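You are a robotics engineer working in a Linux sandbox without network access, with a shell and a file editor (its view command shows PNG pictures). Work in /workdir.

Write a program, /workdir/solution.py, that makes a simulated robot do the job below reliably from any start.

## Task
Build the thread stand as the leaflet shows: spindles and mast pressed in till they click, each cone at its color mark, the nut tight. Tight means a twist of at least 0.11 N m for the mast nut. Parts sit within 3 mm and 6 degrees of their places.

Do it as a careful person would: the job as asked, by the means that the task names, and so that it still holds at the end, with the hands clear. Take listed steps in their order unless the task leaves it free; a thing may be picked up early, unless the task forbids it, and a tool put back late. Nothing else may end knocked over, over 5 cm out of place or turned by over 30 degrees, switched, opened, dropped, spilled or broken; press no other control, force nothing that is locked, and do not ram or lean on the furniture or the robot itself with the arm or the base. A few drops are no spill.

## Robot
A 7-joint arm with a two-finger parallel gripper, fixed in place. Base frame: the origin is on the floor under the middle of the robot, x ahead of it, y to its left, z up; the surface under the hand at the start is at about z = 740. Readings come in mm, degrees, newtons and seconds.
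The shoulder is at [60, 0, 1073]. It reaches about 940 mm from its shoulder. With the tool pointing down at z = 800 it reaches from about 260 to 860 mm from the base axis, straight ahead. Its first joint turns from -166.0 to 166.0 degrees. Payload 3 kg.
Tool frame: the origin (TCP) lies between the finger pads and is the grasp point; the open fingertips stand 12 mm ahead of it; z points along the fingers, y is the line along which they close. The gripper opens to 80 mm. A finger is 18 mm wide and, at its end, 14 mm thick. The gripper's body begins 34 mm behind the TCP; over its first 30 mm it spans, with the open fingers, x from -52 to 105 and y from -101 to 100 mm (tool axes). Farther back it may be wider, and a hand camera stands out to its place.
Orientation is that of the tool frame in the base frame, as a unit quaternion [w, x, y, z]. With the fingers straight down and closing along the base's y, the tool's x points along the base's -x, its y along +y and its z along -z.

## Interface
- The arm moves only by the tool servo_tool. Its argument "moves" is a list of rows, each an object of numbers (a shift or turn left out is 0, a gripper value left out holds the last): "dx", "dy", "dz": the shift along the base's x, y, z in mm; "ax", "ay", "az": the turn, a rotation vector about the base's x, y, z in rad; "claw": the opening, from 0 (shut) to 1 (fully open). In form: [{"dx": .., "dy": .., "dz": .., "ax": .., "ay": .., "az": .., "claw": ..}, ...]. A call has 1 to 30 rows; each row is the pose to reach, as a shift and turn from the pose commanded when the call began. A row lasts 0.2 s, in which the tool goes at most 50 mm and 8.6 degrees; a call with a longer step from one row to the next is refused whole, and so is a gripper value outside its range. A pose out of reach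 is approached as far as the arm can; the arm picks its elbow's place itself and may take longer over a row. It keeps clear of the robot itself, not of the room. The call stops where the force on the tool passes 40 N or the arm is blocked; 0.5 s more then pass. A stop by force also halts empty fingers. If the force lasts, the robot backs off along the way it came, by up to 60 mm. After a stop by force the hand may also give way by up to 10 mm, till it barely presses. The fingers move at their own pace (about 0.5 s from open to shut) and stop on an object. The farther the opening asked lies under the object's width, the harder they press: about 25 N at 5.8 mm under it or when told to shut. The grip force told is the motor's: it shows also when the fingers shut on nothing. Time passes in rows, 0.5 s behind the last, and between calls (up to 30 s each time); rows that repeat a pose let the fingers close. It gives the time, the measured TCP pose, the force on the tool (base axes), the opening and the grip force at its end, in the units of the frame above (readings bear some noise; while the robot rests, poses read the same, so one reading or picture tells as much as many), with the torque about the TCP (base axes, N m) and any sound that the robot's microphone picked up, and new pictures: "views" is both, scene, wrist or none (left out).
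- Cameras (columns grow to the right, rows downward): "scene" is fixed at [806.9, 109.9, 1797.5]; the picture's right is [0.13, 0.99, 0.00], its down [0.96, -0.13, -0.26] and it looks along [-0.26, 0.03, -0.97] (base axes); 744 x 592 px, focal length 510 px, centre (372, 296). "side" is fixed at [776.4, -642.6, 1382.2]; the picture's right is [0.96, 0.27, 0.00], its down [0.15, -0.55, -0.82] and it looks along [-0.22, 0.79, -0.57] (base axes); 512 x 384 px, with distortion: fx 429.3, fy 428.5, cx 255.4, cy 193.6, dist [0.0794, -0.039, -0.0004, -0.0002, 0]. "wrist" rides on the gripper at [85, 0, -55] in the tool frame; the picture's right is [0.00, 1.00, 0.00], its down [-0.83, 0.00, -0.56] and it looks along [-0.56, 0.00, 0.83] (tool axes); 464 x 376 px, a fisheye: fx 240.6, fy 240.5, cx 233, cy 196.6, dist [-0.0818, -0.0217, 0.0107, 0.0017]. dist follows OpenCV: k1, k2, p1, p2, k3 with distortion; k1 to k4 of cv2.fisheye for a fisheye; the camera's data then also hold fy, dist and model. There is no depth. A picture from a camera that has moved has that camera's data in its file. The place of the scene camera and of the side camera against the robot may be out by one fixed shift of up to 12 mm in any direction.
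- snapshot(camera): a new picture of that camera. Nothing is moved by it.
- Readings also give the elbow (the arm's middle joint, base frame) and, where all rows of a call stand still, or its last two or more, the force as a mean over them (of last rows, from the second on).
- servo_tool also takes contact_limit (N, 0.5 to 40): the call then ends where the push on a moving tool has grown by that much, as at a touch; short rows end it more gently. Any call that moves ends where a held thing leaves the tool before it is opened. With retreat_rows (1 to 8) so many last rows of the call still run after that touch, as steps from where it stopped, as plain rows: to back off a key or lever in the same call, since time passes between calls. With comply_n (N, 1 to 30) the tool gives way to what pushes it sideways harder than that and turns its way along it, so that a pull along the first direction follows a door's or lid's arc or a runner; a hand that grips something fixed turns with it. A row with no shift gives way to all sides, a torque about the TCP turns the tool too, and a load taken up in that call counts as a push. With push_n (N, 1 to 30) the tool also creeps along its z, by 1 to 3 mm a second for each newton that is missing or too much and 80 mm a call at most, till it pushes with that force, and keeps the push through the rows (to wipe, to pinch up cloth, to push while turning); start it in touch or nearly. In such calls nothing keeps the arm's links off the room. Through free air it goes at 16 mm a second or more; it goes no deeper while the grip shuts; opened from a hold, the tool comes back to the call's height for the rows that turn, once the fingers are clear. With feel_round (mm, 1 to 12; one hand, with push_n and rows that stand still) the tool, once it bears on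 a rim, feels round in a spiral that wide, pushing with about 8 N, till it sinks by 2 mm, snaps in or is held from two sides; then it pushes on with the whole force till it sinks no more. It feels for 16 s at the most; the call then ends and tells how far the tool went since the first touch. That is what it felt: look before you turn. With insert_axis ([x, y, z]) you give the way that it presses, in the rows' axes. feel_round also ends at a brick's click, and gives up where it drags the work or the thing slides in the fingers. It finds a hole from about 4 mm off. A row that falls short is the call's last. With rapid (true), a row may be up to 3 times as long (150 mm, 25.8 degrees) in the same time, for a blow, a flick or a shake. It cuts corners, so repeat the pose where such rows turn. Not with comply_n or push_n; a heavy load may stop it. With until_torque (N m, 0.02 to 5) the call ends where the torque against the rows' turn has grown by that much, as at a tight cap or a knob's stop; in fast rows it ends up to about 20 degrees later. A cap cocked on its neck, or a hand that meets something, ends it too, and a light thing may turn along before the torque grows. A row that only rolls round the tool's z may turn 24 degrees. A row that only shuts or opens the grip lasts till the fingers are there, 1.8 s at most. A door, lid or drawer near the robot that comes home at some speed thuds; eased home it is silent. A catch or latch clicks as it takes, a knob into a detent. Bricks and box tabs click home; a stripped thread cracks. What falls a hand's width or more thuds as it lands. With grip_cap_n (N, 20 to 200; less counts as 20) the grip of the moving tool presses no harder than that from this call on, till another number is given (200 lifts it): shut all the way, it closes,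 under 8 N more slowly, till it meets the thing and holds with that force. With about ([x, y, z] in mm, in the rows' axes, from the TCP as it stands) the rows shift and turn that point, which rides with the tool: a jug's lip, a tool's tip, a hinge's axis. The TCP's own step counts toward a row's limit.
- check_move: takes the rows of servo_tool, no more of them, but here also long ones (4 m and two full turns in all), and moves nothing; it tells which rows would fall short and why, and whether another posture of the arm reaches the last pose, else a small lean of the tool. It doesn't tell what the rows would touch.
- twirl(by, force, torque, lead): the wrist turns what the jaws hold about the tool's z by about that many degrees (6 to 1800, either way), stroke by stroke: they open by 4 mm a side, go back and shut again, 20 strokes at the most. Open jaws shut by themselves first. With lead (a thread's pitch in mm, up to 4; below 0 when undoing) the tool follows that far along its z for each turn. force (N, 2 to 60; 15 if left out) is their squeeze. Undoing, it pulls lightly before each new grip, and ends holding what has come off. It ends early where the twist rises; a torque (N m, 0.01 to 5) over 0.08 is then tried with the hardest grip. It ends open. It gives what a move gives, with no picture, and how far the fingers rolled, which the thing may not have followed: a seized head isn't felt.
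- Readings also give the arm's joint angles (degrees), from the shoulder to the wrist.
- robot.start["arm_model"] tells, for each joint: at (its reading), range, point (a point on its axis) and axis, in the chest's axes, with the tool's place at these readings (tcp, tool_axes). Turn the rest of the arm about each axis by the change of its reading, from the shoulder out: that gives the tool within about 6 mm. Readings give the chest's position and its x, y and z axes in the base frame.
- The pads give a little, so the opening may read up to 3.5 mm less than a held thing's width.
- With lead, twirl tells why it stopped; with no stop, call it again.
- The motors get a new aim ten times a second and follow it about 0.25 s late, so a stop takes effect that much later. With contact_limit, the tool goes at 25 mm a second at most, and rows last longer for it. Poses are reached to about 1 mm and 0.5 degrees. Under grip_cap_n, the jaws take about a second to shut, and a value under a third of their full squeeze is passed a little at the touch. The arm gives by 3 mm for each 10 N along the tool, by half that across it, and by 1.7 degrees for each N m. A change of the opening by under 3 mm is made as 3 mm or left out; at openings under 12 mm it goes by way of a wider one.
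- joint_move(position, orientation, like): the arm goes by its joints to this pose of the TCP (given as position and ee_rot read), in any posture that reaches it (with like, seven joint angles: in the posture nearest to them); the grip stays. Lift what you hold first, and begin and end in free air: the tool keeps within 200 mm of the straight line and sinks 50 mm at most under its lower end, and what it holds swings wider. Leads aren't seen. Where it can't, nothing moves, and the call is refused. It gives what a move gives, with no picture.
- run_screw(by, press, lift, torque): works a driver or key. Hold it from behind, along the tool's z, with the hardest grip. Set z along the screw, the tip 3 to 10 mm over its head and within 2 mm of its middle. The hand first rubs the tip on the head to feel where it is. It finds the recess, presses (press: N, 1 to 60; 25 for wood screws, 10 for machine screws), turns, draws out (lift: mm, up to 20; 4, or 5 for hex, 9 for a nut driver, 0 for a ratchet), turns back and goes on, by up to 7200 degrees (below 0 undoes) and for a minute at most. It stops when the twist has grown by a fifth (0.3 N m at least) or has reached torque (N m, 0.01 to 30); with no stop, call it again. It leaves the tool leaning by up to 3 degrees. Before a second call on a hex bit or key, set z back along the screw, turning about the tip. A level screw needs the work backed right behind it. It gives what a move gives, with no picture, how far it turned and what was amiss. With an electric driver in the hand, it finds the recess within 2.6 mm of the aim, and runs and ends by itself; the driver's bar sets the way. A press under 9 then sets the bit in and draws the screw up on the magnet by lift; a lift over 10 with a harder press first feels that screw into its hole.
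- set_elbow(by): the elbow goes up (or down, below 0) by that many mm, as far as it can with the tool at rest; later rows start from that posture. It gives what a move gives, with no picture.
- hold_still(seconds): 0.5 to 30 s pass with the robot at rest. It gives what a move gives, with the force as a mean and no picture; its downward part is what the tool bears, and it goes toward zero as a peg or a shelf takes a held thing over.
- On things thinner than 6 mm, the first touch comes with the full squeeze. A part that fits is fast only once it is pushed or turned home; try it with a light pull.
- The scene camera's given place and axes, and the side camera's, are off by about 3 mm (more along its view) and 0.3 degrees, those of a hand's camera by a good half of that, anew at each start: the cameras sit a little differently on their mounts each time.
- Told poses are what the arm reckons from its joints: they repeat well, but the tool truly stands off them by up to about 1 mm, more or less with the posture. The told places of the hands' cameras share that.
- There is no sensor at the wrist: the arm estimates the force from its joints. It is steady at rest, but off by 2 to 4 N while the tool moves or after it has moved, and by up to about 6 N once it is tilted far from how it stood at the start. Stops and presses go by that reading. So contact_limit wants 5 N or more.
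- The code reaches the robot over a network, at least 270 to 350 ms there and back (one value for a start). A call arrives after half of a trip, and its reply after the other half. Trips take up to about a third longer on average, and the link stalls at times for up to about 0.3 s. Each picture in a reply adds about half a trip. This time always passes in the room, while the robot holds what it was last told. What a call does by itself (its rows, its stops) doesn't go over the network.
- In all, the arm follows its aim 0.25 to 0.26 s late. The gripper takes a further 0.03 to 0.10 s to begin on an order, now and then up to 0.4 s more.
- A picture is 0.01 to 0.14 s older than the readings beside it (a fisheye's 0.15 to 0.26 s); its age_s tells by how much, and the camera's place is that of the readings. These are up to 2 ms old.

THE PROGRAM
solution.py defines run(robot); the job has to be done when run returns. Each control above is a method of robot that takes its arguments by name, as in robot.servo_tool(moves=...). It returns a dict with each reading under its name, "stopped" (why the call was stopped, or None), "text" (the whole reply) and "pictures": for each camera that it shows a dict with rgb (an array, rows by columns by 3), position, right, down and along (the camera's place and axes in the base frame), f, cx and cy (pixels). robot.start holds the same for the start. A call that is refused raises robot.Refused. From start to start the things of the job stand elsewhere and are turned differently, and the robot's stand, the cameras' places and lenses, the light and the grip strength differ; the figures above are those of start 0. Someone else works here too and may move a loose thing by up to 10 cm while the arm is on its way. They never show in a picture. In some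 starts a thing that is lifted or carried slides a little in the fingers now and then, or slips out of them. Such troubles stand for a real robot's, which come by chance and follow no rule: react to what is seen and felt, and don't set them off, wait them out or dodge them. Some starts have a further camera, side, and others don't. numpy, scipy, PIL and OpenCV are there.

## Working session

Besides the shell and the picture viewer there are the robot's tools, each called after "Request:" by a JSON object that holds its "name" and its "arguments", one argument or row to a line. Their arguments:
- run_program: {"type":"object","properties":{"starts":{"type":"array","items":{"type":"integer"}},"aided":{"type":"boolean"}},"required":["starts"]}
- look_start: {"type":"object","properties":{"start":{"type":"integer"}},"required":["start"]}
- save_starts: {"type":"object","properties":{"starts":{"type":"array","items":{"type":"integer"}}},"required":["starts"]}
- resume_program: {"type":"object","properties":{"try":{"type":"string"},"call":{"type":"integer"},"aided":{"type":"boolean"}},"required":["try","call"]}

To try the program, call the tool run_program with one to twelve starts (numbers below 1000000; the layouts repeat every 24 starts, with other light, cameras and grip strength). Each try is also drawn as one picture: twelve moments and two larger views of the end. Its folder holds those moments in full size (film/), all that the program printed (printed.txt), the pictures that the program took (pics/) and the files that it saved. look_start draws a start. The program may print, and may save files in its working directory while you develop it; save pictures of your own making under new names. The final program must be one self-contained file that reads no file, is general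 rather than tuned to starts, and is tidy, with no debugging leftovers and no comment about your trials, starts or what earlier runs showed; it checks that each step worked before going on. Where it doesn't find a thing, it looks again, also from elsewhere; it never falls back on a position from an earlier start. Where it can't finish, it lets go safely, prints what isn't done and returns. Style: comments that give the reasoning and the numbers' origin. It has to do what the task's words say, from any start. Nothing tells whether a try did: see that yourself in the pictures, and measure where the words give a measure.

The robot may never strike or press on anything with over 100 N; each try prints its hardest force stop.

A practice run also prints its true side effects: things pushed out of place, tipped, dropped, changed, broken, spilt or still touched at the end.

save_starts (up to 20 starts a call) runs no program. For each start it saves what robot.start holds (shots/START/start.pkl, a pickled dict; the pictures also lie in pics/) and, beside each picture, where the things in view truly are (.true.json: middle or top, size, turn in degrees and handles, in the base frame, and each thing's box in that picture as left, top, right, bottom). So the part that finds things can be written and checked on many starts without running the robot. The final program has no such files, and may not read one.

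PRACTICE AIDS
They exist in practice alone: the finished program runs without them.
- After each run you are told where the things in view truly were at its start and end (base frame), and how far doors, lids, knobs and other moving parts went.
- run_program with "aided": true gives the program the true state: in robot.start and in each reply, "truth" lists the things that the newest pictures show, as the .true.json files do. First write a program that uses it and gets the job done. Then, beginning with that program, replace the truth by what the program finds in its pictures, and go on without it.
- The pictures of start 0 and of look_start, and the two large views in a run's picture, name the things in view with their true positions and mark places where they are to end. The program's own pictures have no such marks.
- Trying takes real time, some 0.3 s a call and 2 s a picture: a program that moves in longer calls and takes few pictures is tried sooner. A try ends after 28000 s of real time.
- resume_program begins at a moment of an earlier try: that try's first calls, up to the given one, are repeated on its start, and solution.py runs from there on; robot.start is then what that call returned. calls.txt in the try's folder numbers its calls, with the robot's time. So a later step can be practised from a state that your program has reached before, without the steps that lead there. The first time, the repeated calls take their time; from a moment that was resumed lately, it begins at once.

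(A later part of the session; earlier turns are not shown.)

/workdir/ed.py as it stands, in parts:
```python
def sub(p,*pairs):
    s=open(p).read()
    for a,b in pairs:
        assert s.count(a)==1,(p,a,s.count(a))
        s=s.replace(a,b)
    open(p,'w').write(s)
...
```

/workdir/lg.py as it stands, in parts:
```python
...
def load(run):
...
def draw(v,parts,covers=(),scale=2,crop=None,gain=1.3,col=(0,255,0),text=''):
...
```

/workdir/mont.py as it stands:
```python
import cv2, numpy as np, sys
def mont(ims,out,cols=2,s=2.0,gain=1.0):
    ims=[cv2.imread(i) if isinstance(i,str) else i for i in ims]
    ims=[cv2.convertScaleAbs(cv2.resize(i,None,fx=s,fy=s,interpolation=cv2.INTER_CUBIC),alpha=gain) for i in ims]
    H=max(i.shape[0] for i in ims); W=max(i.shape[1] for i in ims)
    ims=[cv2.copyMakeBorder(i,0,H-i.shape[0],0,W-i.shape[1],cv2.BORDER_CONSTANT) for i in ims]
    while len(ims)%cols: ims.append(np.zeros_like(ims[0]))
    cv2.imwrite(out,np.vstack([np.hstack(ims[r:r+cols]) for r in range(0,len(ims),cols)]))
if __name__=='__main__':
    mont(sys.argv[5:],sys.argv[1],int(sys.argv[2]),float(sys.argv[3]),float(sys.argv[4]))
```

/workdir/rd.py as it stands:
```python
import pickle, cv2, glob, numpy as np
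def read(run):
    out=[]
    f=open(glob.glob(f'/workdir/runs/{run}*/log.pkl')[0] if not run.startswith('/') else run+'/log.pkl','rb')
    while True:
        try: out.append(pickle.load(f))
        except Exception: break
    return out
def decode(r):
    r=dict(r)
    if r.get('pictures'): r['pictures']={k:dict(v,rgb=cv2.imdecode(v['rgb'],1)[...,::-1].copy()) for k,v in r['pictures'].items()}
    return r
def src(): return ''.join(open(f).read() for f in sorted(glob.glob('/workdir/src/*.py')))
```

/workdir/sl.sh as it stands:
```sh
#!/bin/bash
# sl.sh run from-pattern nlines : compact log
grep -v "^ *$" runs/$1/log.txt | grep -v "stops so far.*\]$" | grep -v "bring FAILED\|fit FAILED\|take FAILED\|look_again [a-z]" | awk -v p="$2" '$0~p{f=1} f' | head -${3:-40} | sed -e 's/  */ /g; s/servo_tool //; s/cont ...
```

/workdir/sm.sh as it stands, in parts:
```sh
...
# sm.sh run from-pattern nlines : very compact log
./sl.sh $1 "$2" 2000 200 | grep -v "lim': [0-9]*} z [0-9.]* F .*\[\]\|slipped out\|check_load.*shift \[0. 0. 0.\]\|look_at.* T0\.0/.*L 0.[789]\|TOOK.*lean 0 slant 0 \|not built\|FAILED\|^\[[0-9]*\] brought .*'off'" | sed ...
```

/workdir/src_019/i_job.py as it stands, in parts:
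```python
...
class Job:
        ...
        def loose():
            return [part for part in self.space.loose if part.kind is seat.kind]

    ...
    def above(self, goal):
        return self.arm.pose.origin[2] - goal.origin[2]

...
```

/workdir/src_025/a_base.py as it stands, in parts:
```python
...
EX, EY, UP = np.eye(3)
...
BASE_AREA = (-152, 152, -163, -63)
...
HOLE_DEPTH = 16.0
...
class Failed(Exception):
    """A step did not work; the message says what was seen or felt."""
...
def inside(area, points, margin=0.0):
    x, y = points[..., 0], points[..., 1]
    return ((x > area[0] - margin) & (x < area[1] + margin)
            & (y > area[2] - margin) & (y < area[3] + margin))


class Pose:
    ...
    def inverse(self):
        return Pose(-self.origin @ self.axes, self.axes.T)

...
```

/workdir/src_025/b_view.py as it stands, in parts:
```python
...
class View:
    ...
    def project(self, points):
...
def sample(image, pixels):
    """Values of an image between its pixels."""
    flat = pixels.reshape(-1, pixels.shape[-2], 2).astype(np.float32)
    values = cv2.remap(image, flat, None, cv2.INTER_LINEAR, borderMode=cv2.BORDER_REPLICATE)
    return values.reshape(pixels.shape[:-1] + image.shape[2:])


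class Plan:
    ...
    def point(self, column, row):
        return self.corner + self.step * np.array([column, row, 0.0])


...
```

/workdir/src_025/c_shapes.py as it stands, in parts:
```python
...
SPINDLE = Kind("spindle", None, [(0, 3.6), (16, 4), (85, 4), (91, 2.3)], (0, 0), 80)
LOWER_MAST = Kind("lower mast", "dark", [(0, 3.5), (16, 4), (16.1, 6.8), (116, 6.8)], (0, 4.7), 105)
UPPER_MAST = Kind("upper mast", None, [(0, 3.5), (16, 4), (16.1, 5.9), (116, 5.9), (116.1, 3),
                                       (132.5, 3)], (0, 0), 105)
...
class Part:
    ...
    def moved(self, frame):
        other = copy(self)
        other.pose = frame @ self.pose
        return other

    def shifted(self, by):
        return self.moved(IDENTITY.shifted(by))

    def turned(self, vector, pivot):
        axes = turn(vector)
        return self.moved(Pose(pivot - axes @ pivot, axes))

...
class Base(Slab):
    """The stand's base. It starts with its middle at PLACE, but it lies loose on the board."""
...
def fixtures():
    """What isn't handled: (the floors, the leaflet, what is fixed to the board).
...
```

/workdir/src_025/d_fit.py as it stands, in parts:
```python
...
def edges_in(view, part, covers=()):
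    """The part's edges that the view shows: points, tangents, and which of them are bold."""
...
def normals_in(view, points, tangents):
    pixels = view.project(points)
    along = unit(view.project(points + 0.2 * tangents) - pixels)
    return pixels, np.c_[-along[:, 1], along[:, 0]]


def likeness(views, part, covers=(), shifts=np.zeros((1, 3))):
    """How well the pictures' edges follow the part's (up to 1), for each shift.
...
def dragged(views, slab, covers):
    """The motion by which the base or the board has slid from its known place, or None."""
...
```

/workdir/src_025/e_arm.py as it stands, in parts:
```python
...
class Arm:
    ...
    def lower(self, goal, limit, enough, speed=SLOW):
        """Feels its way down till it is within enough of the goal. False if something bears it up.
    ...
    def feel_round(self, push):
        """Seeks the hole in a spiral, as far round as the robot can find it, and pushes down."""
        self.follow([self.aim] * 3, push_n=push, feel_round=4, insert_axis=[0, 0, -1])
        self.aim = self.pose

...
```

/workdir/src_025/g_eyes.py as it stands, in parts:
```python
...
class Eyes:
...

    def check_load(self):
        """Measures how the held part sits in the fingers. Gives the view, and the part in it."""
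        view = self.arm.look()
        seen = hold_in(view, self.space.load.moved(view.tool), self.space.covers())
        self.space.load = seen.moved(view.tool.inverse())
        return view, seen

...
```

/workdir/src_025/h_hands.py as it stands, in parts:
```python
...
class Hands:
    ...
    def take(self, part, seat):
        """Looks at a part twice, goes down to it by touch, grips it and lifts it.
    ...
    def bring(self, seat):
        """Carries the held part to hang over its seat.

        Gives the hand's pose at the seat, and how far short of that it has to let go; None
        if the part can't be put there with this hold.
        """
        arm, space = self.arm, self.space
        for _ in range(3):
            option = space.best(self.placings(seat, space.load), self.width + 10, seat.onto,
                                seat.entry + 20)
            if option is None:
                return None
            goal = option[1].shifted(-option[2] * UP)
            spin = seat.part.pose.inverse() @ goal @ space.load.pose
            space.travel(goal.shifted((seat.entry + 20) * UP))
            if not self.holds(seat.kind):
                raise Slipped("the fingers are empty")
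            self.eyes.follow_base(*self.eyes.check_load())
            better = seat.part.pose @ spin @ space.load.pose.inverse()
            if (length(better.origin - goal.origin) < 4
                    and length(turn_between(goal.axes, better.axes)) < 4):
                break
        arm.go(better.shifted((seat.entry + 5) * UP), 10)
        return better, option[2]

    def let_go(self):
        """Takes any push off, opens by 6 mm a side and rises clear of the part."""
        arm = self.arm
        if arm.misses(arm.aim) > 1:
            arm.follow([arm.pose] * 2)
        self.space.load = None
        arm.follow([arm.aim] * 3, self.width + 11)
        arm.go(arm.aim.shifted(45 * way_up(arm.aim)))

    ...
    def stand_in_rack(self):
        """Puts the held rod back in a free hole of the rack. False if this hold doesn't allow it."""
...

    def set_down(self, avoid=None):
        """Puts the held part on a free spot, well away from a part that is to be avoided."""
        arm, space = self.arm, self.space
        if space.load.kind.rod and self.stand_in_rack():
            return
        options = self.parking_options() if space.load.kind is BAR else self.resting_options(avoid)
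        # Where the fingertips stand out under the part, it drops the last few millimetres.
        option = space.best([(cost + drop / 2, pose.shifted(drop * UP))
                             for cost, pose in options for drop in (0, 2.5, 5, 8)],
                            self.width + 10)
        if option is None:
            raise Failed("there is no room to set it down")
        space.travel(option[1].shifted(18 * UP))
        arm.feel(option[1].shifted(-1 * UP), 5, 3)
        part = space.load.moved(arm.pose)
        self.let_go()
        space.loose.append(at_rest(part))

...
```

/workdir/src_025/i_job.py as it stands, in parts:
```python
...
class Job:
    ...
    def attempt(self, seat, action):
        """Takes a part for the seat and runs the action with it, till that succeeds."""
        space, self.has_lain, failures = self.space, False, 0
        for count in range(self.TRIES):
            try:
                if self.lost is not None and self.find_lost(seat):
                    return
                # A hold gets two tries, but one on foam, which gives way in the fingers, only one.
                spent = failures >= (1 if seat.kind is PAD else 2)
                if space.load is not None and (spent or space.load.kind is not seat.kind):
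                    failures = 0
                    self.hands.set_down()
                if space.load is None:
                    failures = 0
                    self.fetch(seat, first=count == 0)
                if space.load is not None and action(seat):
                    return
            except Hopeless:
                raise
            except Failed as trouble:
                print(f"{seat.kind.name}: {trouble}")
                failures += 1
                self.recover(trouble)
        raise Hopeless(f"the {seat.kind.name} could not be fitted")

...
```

View /workdir/v/a.png

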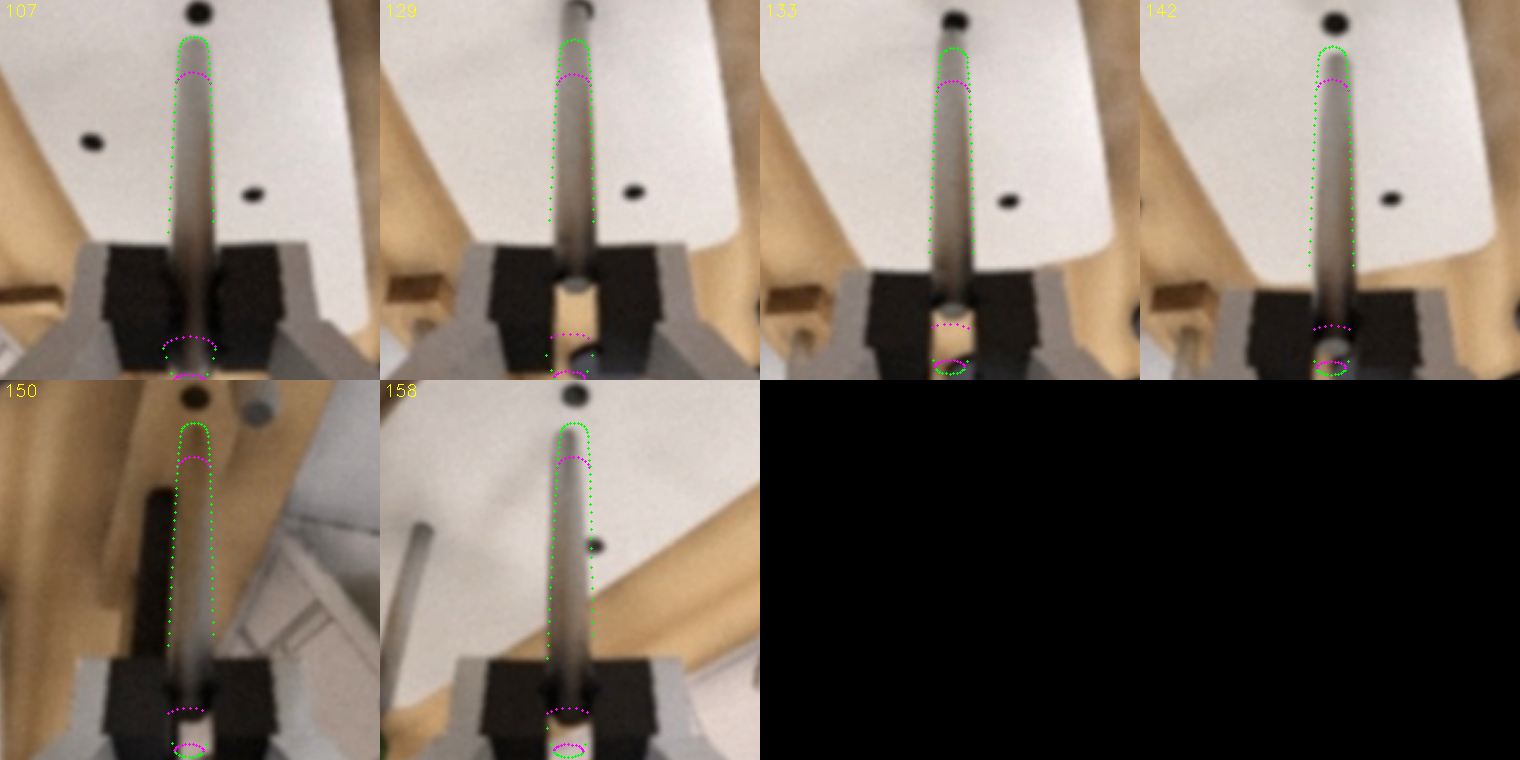

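```bash
cd /workdir && grep -h "check_load" runs/02[035]_start1*/log.txt | grep -v "shift \[ *-\?[0-2]\.[0-9]\? *-\?[0-2]\.[0-9]\? *-\?[0-2]\.[0-9]\? *\]" | sed -e 's/  */ /g; s/check_load//' | cut -c1-125 | grep -v "foam pad"; cat > /tmp/p.py <<'E'
from lg import *
V=load('025_start138'); ref=V[129].part
np.set_printoptions(precision=2)
for n in (107,129,133,142,150,158):
    v=V[n]; p=V[129].part.moved(V[129].tool.inverse()).moved(v.tool) if n>=129 else v.part
    print(n,np.array([likeness([v],p.shifted(-d*p.axis))[0] for d in range(-4,29,2)]))
E
python3 - < /tmp/p.py; sed -n '/^SPINDLE =/,/^class/p' src/c_shapes.py | head -32; sed -n '/    def outline(self, eye)/,/^class Slab/p' src/c_shapes.py | head -44
```

```text
[552 t867]  nut L 0.08 -> 0.81 shift [0.2 0.2 4.6] foot [0.1 0.3 4.6] turn [-0.2 -0.2 0.2] 
[549 t876]  nut L 0.08 -> 0.79 shift [ 0.5 -0.1 5.5] foot [ 0.7 -0.1 5.5] turn [ 0. 0.7 -0.1] 
[570 t912]  nut L 0.14 -> 0.78 shift [0.1 0.2 4.9] foot [0.5 0.3 4.9] turn [-0.2 1.4 0.4] 
[496 t849]  yellow cone L 0.48 -> 0.88 shift [-0.1 0.5 5.9] foot [0.5 0.9 5.9] turn [-0.3 0.4 1.1] 
[671 t1107]  nut L 0.18 -> 0.8 shift [0.4 0.4 8. ] foot [0.6 0.5 8. ] turn [-0.6 0.7 0.1] 
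[391 t646]  cone holder L 0.42 -> 0.78 shift [-0.8 0.3 3.7] foot [-2. 0.2 3.7] turn [ 0.1 -2.2 -0.4] 
[625 t996]  nut L 0.1 -> 0.8 shift [0.4 0.1 5.4] foot [0.4 0.2 5.4] turn [-0.2 0.1 0.1] 
[529 t861]  nut L 0.03 -> 0.83 shift [0.3 0. 5.9] foot [0.6 0. 5.9] turn [-0.1 1.1 0. ] 
[546 t865]  nut L 0.12 -> 0.78 shift [0. 0.2 4.5] foot [0.1 0.2 4.5] turn [-0.2 0.3 -0.2] 
[543 t932]  guide bar L 0.48 -> 0.78 shift [0.9 0.4 3.5] foot [0.9 0.5 3.5] turn [-0.7 -0.2 -0.1] 
[129 t220]  spindle L 0.55 -> 0.7 shift [-0.2 0.2 7.2] foot [1. 0.1 7.2] turn [ 0. 0.8 -0.4] 
[133 t224]  spindle L 0.64 -> 0.75 shift [ 0.2 -0. 3.4] foot [ 4.1 -0.5 3.3] turn [ 0.3 2.8 -0.2] 
[132 t236]  spindle L 0.57 -> 0.67 shift [0.2 0. 6. ] foot [2.4 0.2 6. ] turn [-0.2 1.6 0. ] 
[135 t239]  spindle L 0.63 -> 0.72 shift [ 0. -0. 3.5] foot [-0.2 -0.1 3.5] turn [ 0. -0.2 -0. ] 
[323 t539]  cone holder L 0.34 -> 0.77 shift [-0.7 -0. 4. ] foot [-1.2 -0. 3.9] turn [ 0. -1. -0.1] 
107 [0.52 0.61 0.79 0.77 0.63 0.48 0.45 0.43 0.39 0.48 0.55 0.61 0.64 0.63 0.64 0.57 0.53]
129 [0.53 0.55 0.55 0.55 0.61 0.64 0.7  0.66 0.62 0.63 0.67 0.7  0.67 0.71 0.75 0.77 0.71]
133 [0.55 0.61 0.61 0.59 0.63 0.6  0.65 0.72 0.74 0.71 0.68 0.73 0.65 0.64 0.65 0.71 0.75]
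142 [0.62 0.6  0.59 0.59 0.57 0.56 0.59 0.56 0.64 0.71 0.7  0.76 0.69 0.67 0.61 0.57 0.56]
150 [0.43 0.45 0.45 0.4  0.45 0.55 0.54 0.49 0.51 0.6  0.66 0.6  0.5  0.55 0.51 0.45 0.43]
158 [0.49 0.53 0.44 0.43 0.53 0.57 0.54 0.62 0.66 0.72 0.69 0.55 0.49 0.53 0.47 0.47 0.44]
SPINDLE = Kind("spindle", None, [(0, 3.6), (16, 4), (85, 4), (91, 2.3)], (0, 0), 80)
LOWER_MAST = Kind("lower mast", "dark", [(0, 3.5), (16, 4), (16.1, 6.8), (116, 6.8)], (0, 4.7), 105)
UPPER_MAST = Kind("upper mast", None, [(0, 3.5), (16, 4), (16.1, 5.9), (116, 5.9), (116.1, 3),
                                       (132.5, 3)], (0, 0), 105)
PAD = Kind("foam pad", "dark", [(0, 26), (8, 26)], (5.2, 5.2), 12)
HOLDER = Kind("cone holder", "white", [(0, 16.4), (37.8, 11.3)], (4.1, 4.1), 29)
NUT = Kind("nut", "orange", [(0, 6.5), (6, 6.5), (6.1, 12.6), (16, 12.6)], (2.9, 2.9), 16)
BAR = Kind("guide bar", "white", [(0, 11), (8, 11)], (3.5, 3.5), 4)
CONES = {colour: Kind(colour + " cone", colour, [(0, 21.5), (5.5, 21), (9.5, 26.9), (94.6, 19.5),
                                                 (99, 12), (106, 11.2)], (19, 8.6), 87)
         for colour in ("red", "yellow", "green", "blue")}


class Part:
    def outline(self, eye):
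        """Points and tangents of the edges that face the eye, and which of them are bold.

        Outlines against the background and the rims of bores are bold; a crease between two
        faces that are both in sight may show little.
        """
        kind, spacing = self.kind, 2.5
        eye = self.pose.into(eye) + UP * kind.height / 2
        away, toward = np.hypot(eye[0], eye[1]), np.arctan2(eye[1], eye[0])
        h = np.r_[0, kind.heights, kind.height]
        r = np.r_[kind.bores[0], kind.radii, kind.bores[1]]
        normal = unit(np.c_[np.diff(h), -np.diff(r)])       # of each face: outward, upward
        # A face is in sight at the angles a from the eye's side where gain * cos(a) > bar.
        gain = normal[:, 0] * away
        bar = normal[:, 0] * r[:-1] - normal[:, 1] * (eye[2] - h[:-1])
        rows = []
        for i in np.nonzero(r)[0]:
            a = np.linspace(0, 2 * np.pi, int(np.clip(6.3 * r[i] / spacing, 24, 48)), False)
            faces = [j for j in (i - 1, i) if 0 <= j < len(gain)]
            in_sight = sum((gain[j] * np.cos(a) > bar[j]).astype(int) for j in faces)
            a, bold = a[in_sight > 0] + toward, in_sight[in_sight > 0] == 1
            rows.append(np.c_[r[i] * np.cos(a), r[i] * np.sin(a), h[i] + 0 * a,
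                              -np.sin(a), np.cos(a), 0 * a, bold])
        for j in np.nonzero((abs(bar) < abs(gain)) & (np.diff(h) > 2))[0]:
            count = int(np.clip((h[j + 1] - h[j]) / spacing, 2, 24))
            t = (np.arange(count)[:, None] + 0.5) / count
            for a in toward + np.array([-1, 1]) * np.arccos(bar[j] / gain[j]):
                start, end = (np.array([r[k] * np.cos(a), r[k] * np.sin(a), h[k]])
                              for k in (j, j + 1))
                rows.append(np.c_[start + t * (end - start),
                                  np.tile(np.r_[unit(end - start), 1], (count, 1))])
        rows = np.vstack(rows)
        rows[:, [1, 4]] *= self.squash
        return (self.pose.out(rows[:, :3] - UP * kind.height / 2),
                rows[:, 3:6] @ self.pose.axes.T, rows[:, 6] > 0)


class Slab(Part):
    def outline(self, eye):
        eye, half, spacing, rows = self.pose.into(eye), self.BLOCK.half, self.extent / 26, []
        for along, side, level in product((0, 1), (-1, 1), (-1, 1)):
            in_sight = int(side * eye[1 - along] > half[1 - along]) + int(level * eye[2] > half[2])
            straight, bold = half[along] - self.CORNER, in_sight == 1 or (level > 0 and self.LIT_TOP)
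            for t in np.arange(-straight, straight + 0.1, spacing / (1 + 2 * along)):
```

```bash
cd /workdir && cat > /tmp/p.py <<'E'
from lg import *
import re
np.set_printoptions(precision=1)
def grid(v,p,ends):
    S=np.arange(-4,25,1.0); out=[]
    for a in np.arange(-9,9.1,1.0):
        q=p.turned(a*v.tool.axes[:,1],v.tool.out(5*UP))
        row=[]
        for d in S:
            r=q.shifted(-d*q.axis)
            pts,tan,bold,_=edges_in(v,r); _,n=normals_in(v,pts,tan); dd=np.c_[n[:,0]**2-n[:,1]**2,2*n[:,0]*n[:,1]]
            m=(sample(v.edges,v.project(pts))*dd).sum(1); h=(pts-r.point(0))@r.axis; across=abs(tan@r.axis)<.5
            parts=[m[bold].mean()]
            if ends: parts+=[m[s].mean() if s.sum()>2 else 0.3 for s in (bold&across&(h<1),bold&across&(h>r.kind.height-1))]
            row.append(np.average(parts,weights=[2,1,1][:len(parts)]))
        out.append(row)
    out=np.array(out); i,j=np.unravel_index(out.argmax(),out.shape); return int(i-9),int(S[j]),round(float(out.max()),2)
for run,ns in (('025_start138',(107,129,133,142,150,158,185)),):
    V=load(run)
    for n in ns:
        v=V[n]; p=V[129].part.moved(V[129].tool.inverse()).moved(v.tool) if 129<=n<170 else v.part
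        print(n,grid(v,p,0),grid(v,p,1))
E
python3 - < /tmp/p.py; grep -l "132 t236. check_load" runs/02[035]_start1*/log.txt
```

```text
107 (0, 1, 0.8) (0, 1, 0.8)
129 (6, 8, 0.78) (6, 8, 0.7)
133 (7, 11, 0.84) (7, 11, 0.78)
142 (-2, 23, 0.77) (9, -3, 0.6)
150 (0, 16, 0.66) (8, 15, 0.64)
158 (-1, 15, 0.74) (0, 14, 0.72)
185 (-8, 23, 0.77) (0, 1, 0.75)
runs/025_start145/log.txt
```

```bash
cd /workdir && python3 - <<'E'
from ed import *
sub('src/h_hands.py',
('''        arm = self.arm
        if not arm.lower(goal.shifted(-2 * UP), 7, HOLE_DEPTH - 3) and not arm.clicked:
            arm.feel_round(12)
''','''        arm, space = self.arm, self.space
        if not arm.lower(goal.shifted(-2 * UP), 7, HOLE_DEPTH - 3) and not arm.clicked:
            # The touch tells a slide from a swing, which look alike to the camera.
            early = arm.above(goal) - HOLE_DEPTH
            if early > 4:
                space.load = space.load.shifted(-early * space.load.axis)
                raise Failed("it has slid in the fingers")
            arm.feel_round(12)
'''),
('''    def set_down(self, avoid=None):
        """Puts the held part on a free spot, well away from a part that is to be avoided."""
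        arm, space = self.arm, self.space
        if space.load.kind.rod and self.stand_in_rack():
''','''    def set_down(self, avoid=None, well_held=True):
        """Puts the held part on a free spot, well away from a part that is to be avoided."""
        arm, space = self.arm, self.space
        if space.load.kind.rod and well_held and self.stand_in_rack():
'''))
sub('src/i_job.py',
('''                    failures = 0
                    self.hands.set_down()
                if space.load is None:''','''                    failures = 0
                    self.hands.set_down(well_held=not spent)
                if space.load is None:'''))
E
python3 mkres.py 025_start138 128 && cat > tail_x.py <<'E'

def after(job):
    seat=job.left[0]
    job.attempt(seat, job.fit); job.space.built.append(seat.part); job.left.remove(seat)
    # a rod that is laid down from an upright hold, for each kind
    for kind in (SPINDLE, UPPER_MAST):
        part=[p for p in job.space.loose if p.kind is kind][0]
        job.hands.take(part,None); job.hands.set_down(well_held=False)
        if kind is SPINDLE:
            seat=job.left[0]; job.space.loose.sort(key=lambda p:p.tilt>30)
            old=job.fetch; job.fetch=lambda s,first:old(s,False)
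            job.attempt(seat, job.fit); job.space.built.append(seat.part); job.left.remove(seat)
    seat=[s for s in job.left if s.kind is UPPER_MAST][0]; low=[s for s in job.left if s.kind is LOWER_MAST][0]
    job.attempt(low, job.fit); job.space.built.append(low.part)
    job.attempt(seat, job.fit)
E
./build.sh dev "tail_res.py tail_x.py"
```

```text
2743 solution.py
```

Request:
{"name": "resume_program", "arguments": {
  "try": "025_start138",
  "call": 128
}}

```text
start 138: the program ran to its end; ended at 447 s after 147 calls; force stops 0; side effects: none; picture: runs/026_start138/film.png
truly, at the start (base frame, mm): foam pad middle [310.0, 399.0, 753.0], turned -21.0 degrees; cone holder middle [279.0, 322.0, 768.0], turned -51.0 degrees; yellow thread cone middle [882.0, -86.0, 802.0], turned 157.0 degrees; foam pad middle [422.0, 408.0, 753.0], turned -45.0 degrees; cone holder middle [311.0, 209.0, 763.0], turned 162.0 degrees; green thread cone middle [800.0, 72.0, 802.0], turned -45.0 degrees; foam pad middle [393.0, 147.0, 752.0], turned 33.0 degrees; cone holder middle [542.0, 129.0, 768.0], turned -131.0 degrees; red thread cone middle [726.0, -2.0, 802.0], turned -45.0 degrees; foam pad middle [363.0, 312.0, 753.0], turned 82.0 degrees; cone holder middle [684.0, -94.0, 768.0], turned 114.0 degrees; blue thread cone middle [915.0, 33.0, 802.0], turned 69.0 degrees; thread guide bar middle [673.0, 277.0, 765.0], turned -45.0 degrees; spindle middle [394.0, 542.0, 794.0], turned -45.0 degrees; spindle middle [422.0, 514.0, 794.0], turned -45.0 degrees; spindle middle [450.0, 486.0, 794.0], turned -45.0 degrees
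truly, at the end (base frame, mm): foam pad middle [310.0, 399.0, 753.0], turned -21.0 degrees; cone holder middle [279.0, 322.0, 768.0], turned -51.0 degrees; yellow thread cone middle [882.0, -86.0, 802.0], turned 157.0 degrees; foam pad middle [422.0, 408.0, 753.0], turned -45.0 degrees; cone holder middle [311.0, 209.0, 763.0], turned 161.0 degrees; green thread cone middle [801.0, 72.0, 802.0], turned -45.0 degrees; foam pad middle [393.0, 147.0, 752.0], turned 33.0 degrees; cone holder middle [542.0, 129.0, 768.0], turned -131.0 degrees; red thread cone middle [726.0, -2.0, 802.0], turned -45.0 degrees; foam pad middle [363.0, 312.0, 753.0], turned 83.0 degrees; cone holder middle [684.0, -94.0, 768.0], turned 114.0 degrees; blue thread cone middle [915.0, 33.0, 802.0], turned 69.0 degrees; thread guide bar middle [188.0, 497.0, 744.0], turned 45.0 degrees; spindle middle [557.0, 214.0, 800.0], turned -87.0 degrees; spindle middle [610.0, 161.0, 800.0], turned -88.0 degrees; spindle middle [504.0, 267.0, 800.0], turned -162.0 degrees
spindle: it has slid in the fingers
calls 275 time 447 real 526
```

```bash
cd /workdir && ./sl.sh 026_start138 "." 60 140 | sed 's/np.float64//'
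```

```text
[131] check_load spindle L 0.57 -> 0.72 shift [-0.1 0.1 7.3] foot [1.6 -0.5 7.3] turn [0.4 1.3 -0.3] 
[134] check_load spindle L 0.62 -> 0.75 shift [0. 0. 4.2] foot [2.9 0. 4.1] turn [0. 2. -0.2] 
[138] check_load spindle L 0.72 -> 0.72 shift [-0. -0. -0.] foot [-0. 0. -0.] turn [-0. -0. -0.] 
[139] brought spindle ('head 164 lean 3', 'goal z', (847.1), 'short', 0, 'off', array([0.3, -0.2]))
[140] {'lim': 7} z 868.5 F [-0.3 0. -1. ] op 6.8 ['stopped in row 3: touch']
[144] check_load spindle L 0.63 -> 0.81 shift [-0.8 0.2 1. ] foot [-4.9 1.2 1.1] turn [-0.7 -2.9 0.1] 
[145] brought spindle ('head 165 lean 0', 'goal z', (853.6), 'short', 0, 'off', array([-0. , -0.1]))
[146] {'lim': 7} z 854.1 F [-2.4 0.2 -0.3] op 6.8 ['stopped in row 8: touch']
[147] {'lim': 28} z 850.3 F [-8. -0.9 17.6] op 6.8 ['heard: snap']
[150] BUILT spindle 
[155] look_at spindle [-305.7 -10. 794.5] T0.4/-31 L 0.52 was [0.5 -0.1 0. ] 
[163] {'lim': 7} z 828.8 F [-1.3 1. -0.4] op 25.7 []
[165] TOOK spindle head 135 lean 0 slant -1 op 7.8 36.2 load [0.2 0. -0.5]
[168] {'lim': 5} z 797.0 F [-2. 0.9 -1.9] op 7.8 []
[170] SET DOWN spindle [-249.4 -140.6 753. ] T90.0/-0 head 0 lean 55
[178] look_at spindle [-241.4 -142.8 753. ] T90.0/4 L 0.68 was [-8. 2.2 0. ] 
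[186] {'lim': 7} z 763.8 F [-2. -1.2 1.6] op 26.0 []
[187] {'lim': 5} z 762.8 F [-2.2 -1.1 0.9] op 26.0 ['stopped in row 5: touch']
[191] check_load spindle L 0.61 -> 0.61 shift [-0. -0. -0.] foot [0. -0. -0.] turn [0. -0. -0.] 
[191] TOOK spindle head -176 lean 10 slant -80 op 6.8 35.6 load [1.6 -0. 10.5]
[194] check_load spindle L 0.59 -> 0.59 shift [-0. 0. 0.] foot [0. 0. -0.] turn [-0. 0. 0.] 
[194] DRAGGED base [-0.3 -3. -0. ] 0.0
[195] brought spindle ('head -161 lean 80', 'goal z', (835.3), 'short', 0, 'off', array([0.2, -0.5]))
[196] {'lim': 7} z 835.1 F [-0.1 1.4 0.9] op 6.8 ['stopped in row 8: touch']
[197] {'lim': 28} z 830.0 F [0.1 1.2 17.3] op 6.8 ['heard: snap']
[200] BUILT spindle 
[205] look_at upper mast [-185.2 -10. 817.3] T0.4/-80 L 0.5 was [-0.1 -0.1 0. ] 
[213] {'lim': 7} z 856.4 F [-0.6 0.4 0. ] op 29.8 []
[215] TOOK upper mast head 180 lean 0 slant 0 op 12.1 36.3 load [0.1 0. -0.2]
[219] {'lim': 5} z 811.0 F [-4.1 1.6 0.9] op 12.1 []
[221] SET DOWN upper mast [-90.1 -240.1 754.9] T90.0/-15 head -15 lean 55
[226] look_at lower mast [-225.3 -9.7 808.8] T0.4/-122 L 0.92 was [0.2 0.2 0.1] 
[234] {'lim': 7} z 855.5 F [-0.3 0.4 -0.3] op 31.9 []
[236] TOOK lower mast head 75 lean 0 slant 0 op 13.6 36.5 load [-0.6 0. -0.2]
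[239] check_load lower mast L 0.67 -> 0.67 shift [-0. 0. 0.] foot [-0. 0. 0.] turn [0. 0. -0.] 
[239] DRAGGED base [0.3 3.1 0. ] -0.1
[240] brought lower mast ('head 60 lean 0', 'goal z', (859.8), 'short', 0, 'off', array([0.1, -0.7]))
[241] {'lim': 7} z 861.0 F [-1.6 -0.3 0.5] op 13.6 ['stopped in row 8: touch']
[242] {'lim': 28} z 859.8 F [-8.1 -4.1 21.7] op 13.6 ['heard: snap']
[245] BUILT lower mast 
[253] look_at upper mast [-81.9 -242.8 754.9] T90.0/-14 L 0.51 was [-8.2 2.6 -0. ] 
[261] {'lim': 7} z 762.6 F [-1.6 -1. -0.8] op 29.4 []
[262] {'lim': 5} z 761.8 F [-1.3 -0.2 -1.1] op 29.4 ['stopped in row 5: touch']
[266] check_load upper mast L 0.49 -> 0.49 shift [0. 0. 0.] foot [0. 0. 0.] turn [-0. 0. 0.] 
[266] TOOK upper mast head 165 lean 0 slant -90 op 10.8 35.8 load [0.2 -0. 7.5]
[269] check_load upper mast L 0.54 -> 0.54 shift [0. -0. -0.] foot [0. 0. -0.] turn [-0. 0. 0.] 
[270] brought upper mast ('head 165 lean 90', 'goal z', (959.8), 'short', 0, 'off', array([-0.5, -0.2]))
[271] {'lim': 7} z 962.1 F [-0.7 -0.8 1.2] op 10.8 ['stopped in row 8: touch']
[272] {'lim': 28} z 956.5 F [-2.7 -0.8 19.7] op 10.8 ['heard: snap']
[275] BUILT upper mast 
```

```bash
cd /workdir && cat > /tmp/p.py <<'E'
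from lg import *
fl,leaf,onb=fixtures(); fixed=[leaf,*onb]
V=load('026_start138'); v=V[194]; b=Base(Base.PLACE)
cov=fixed+v.things+[v.part]
m=dragged([v],b,cov); b2=b.moved(m)
print(likeness([v],b,cov),likeness([v],b2,cov),edges_in(v,b,cov)[3],edges_in(v,b,cov)[2].sum(),v.pose.origin,v.tool.origin)
R=[t for t in v.things if t.kind is SPINDLE and inside(BASE_AREA,t.middle)]
mont([draw(v,[b,*R],cov,scale=2),draw(v,[b2,*[r.moved(m) for r in R]],cov,scale=2)],'v/a.png',2,1)
E
python3 - < /tmp/p.py
```

```text
[0.6] [0.8] 0.552901023890785 162 [-157.3 -143.6  964.3] [-122.6 -131.   871.4]
```

View /workdir/v/a.png

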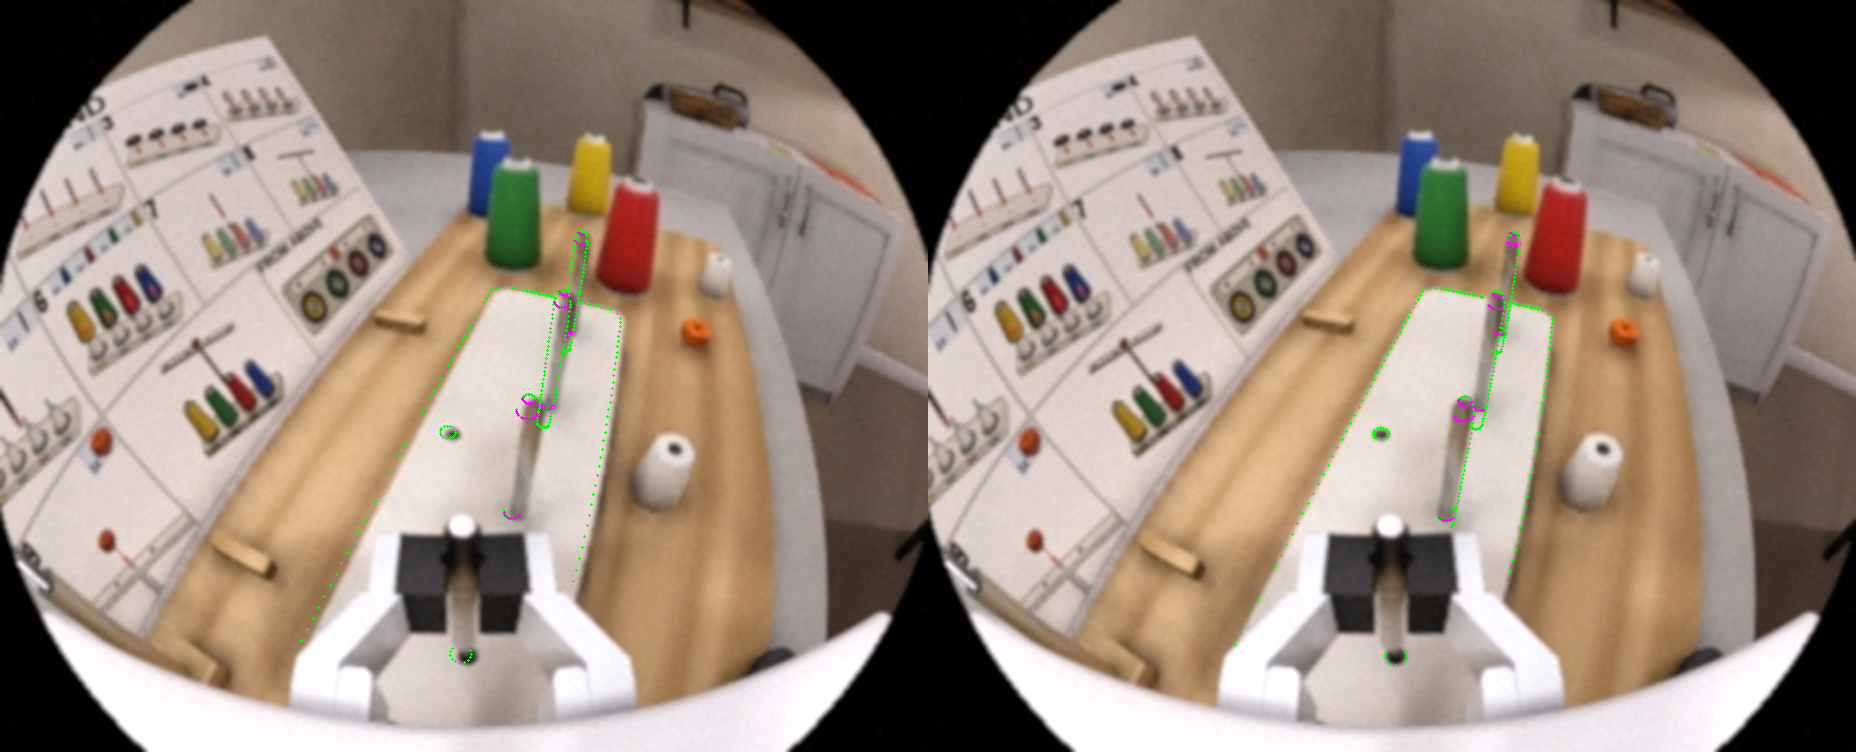

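```bash
cd /workdir && ls && wc -l src/*.py && cat build.sh && ls runs | tail -20
```

```text
build.sh
cal0.npy
cam.py
dev_wrap.py
ds.py
ed.py
fake.py
held.py
lay.py
lg.py
lib0.py
meas.py
mkodd.py
mkres.py
mont.py
odd.py
pics
prof.py
r20.py
rd.py
runs
shots
show.sh
sl.sh
sm.sh
solution.py
src
src_014b
src_019
src_020
src_023
src_025
start0
t.py
t2.py
t3.py
tail_cm.py
tail_data.py
tail_inj.py
tail_res.py
tail_x.py
v
   149 src/a_base.py
   201 src/b_view.py
   281 src/c_shapes.py
   472 src/d_fit.py
   283 src/e_arm.py
   254 src/f_space.py
   276 src/g_eyes.py
   441 src/h_hands.py
   246 src/i_job.py
     4 src/z_run.py
  2607 total
#!/bin/bash
# build.sh final | build.sh dev [tail.py]
cd /workdir
if [ "$1" = final ]; then cat src/*.py > solution.py; else cat src/*.py dev_wrap.py $2 > solution.py; fi
python3 -c "import ast;ast.parse(open('/workdir/solution.py').read())" && wc -l solution.py
python3 -m pyflakes solution.py 2>/dev/null
023_start138
023_start139
023_start140
023_start141
023_start142
023_start143
024_start138
025_start136
025_start138
025_start143
025_start144
025_start145
025_start146
025_start147
025_start148
025_start149
025_start150
025_start151
025_start152
026_start138
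```

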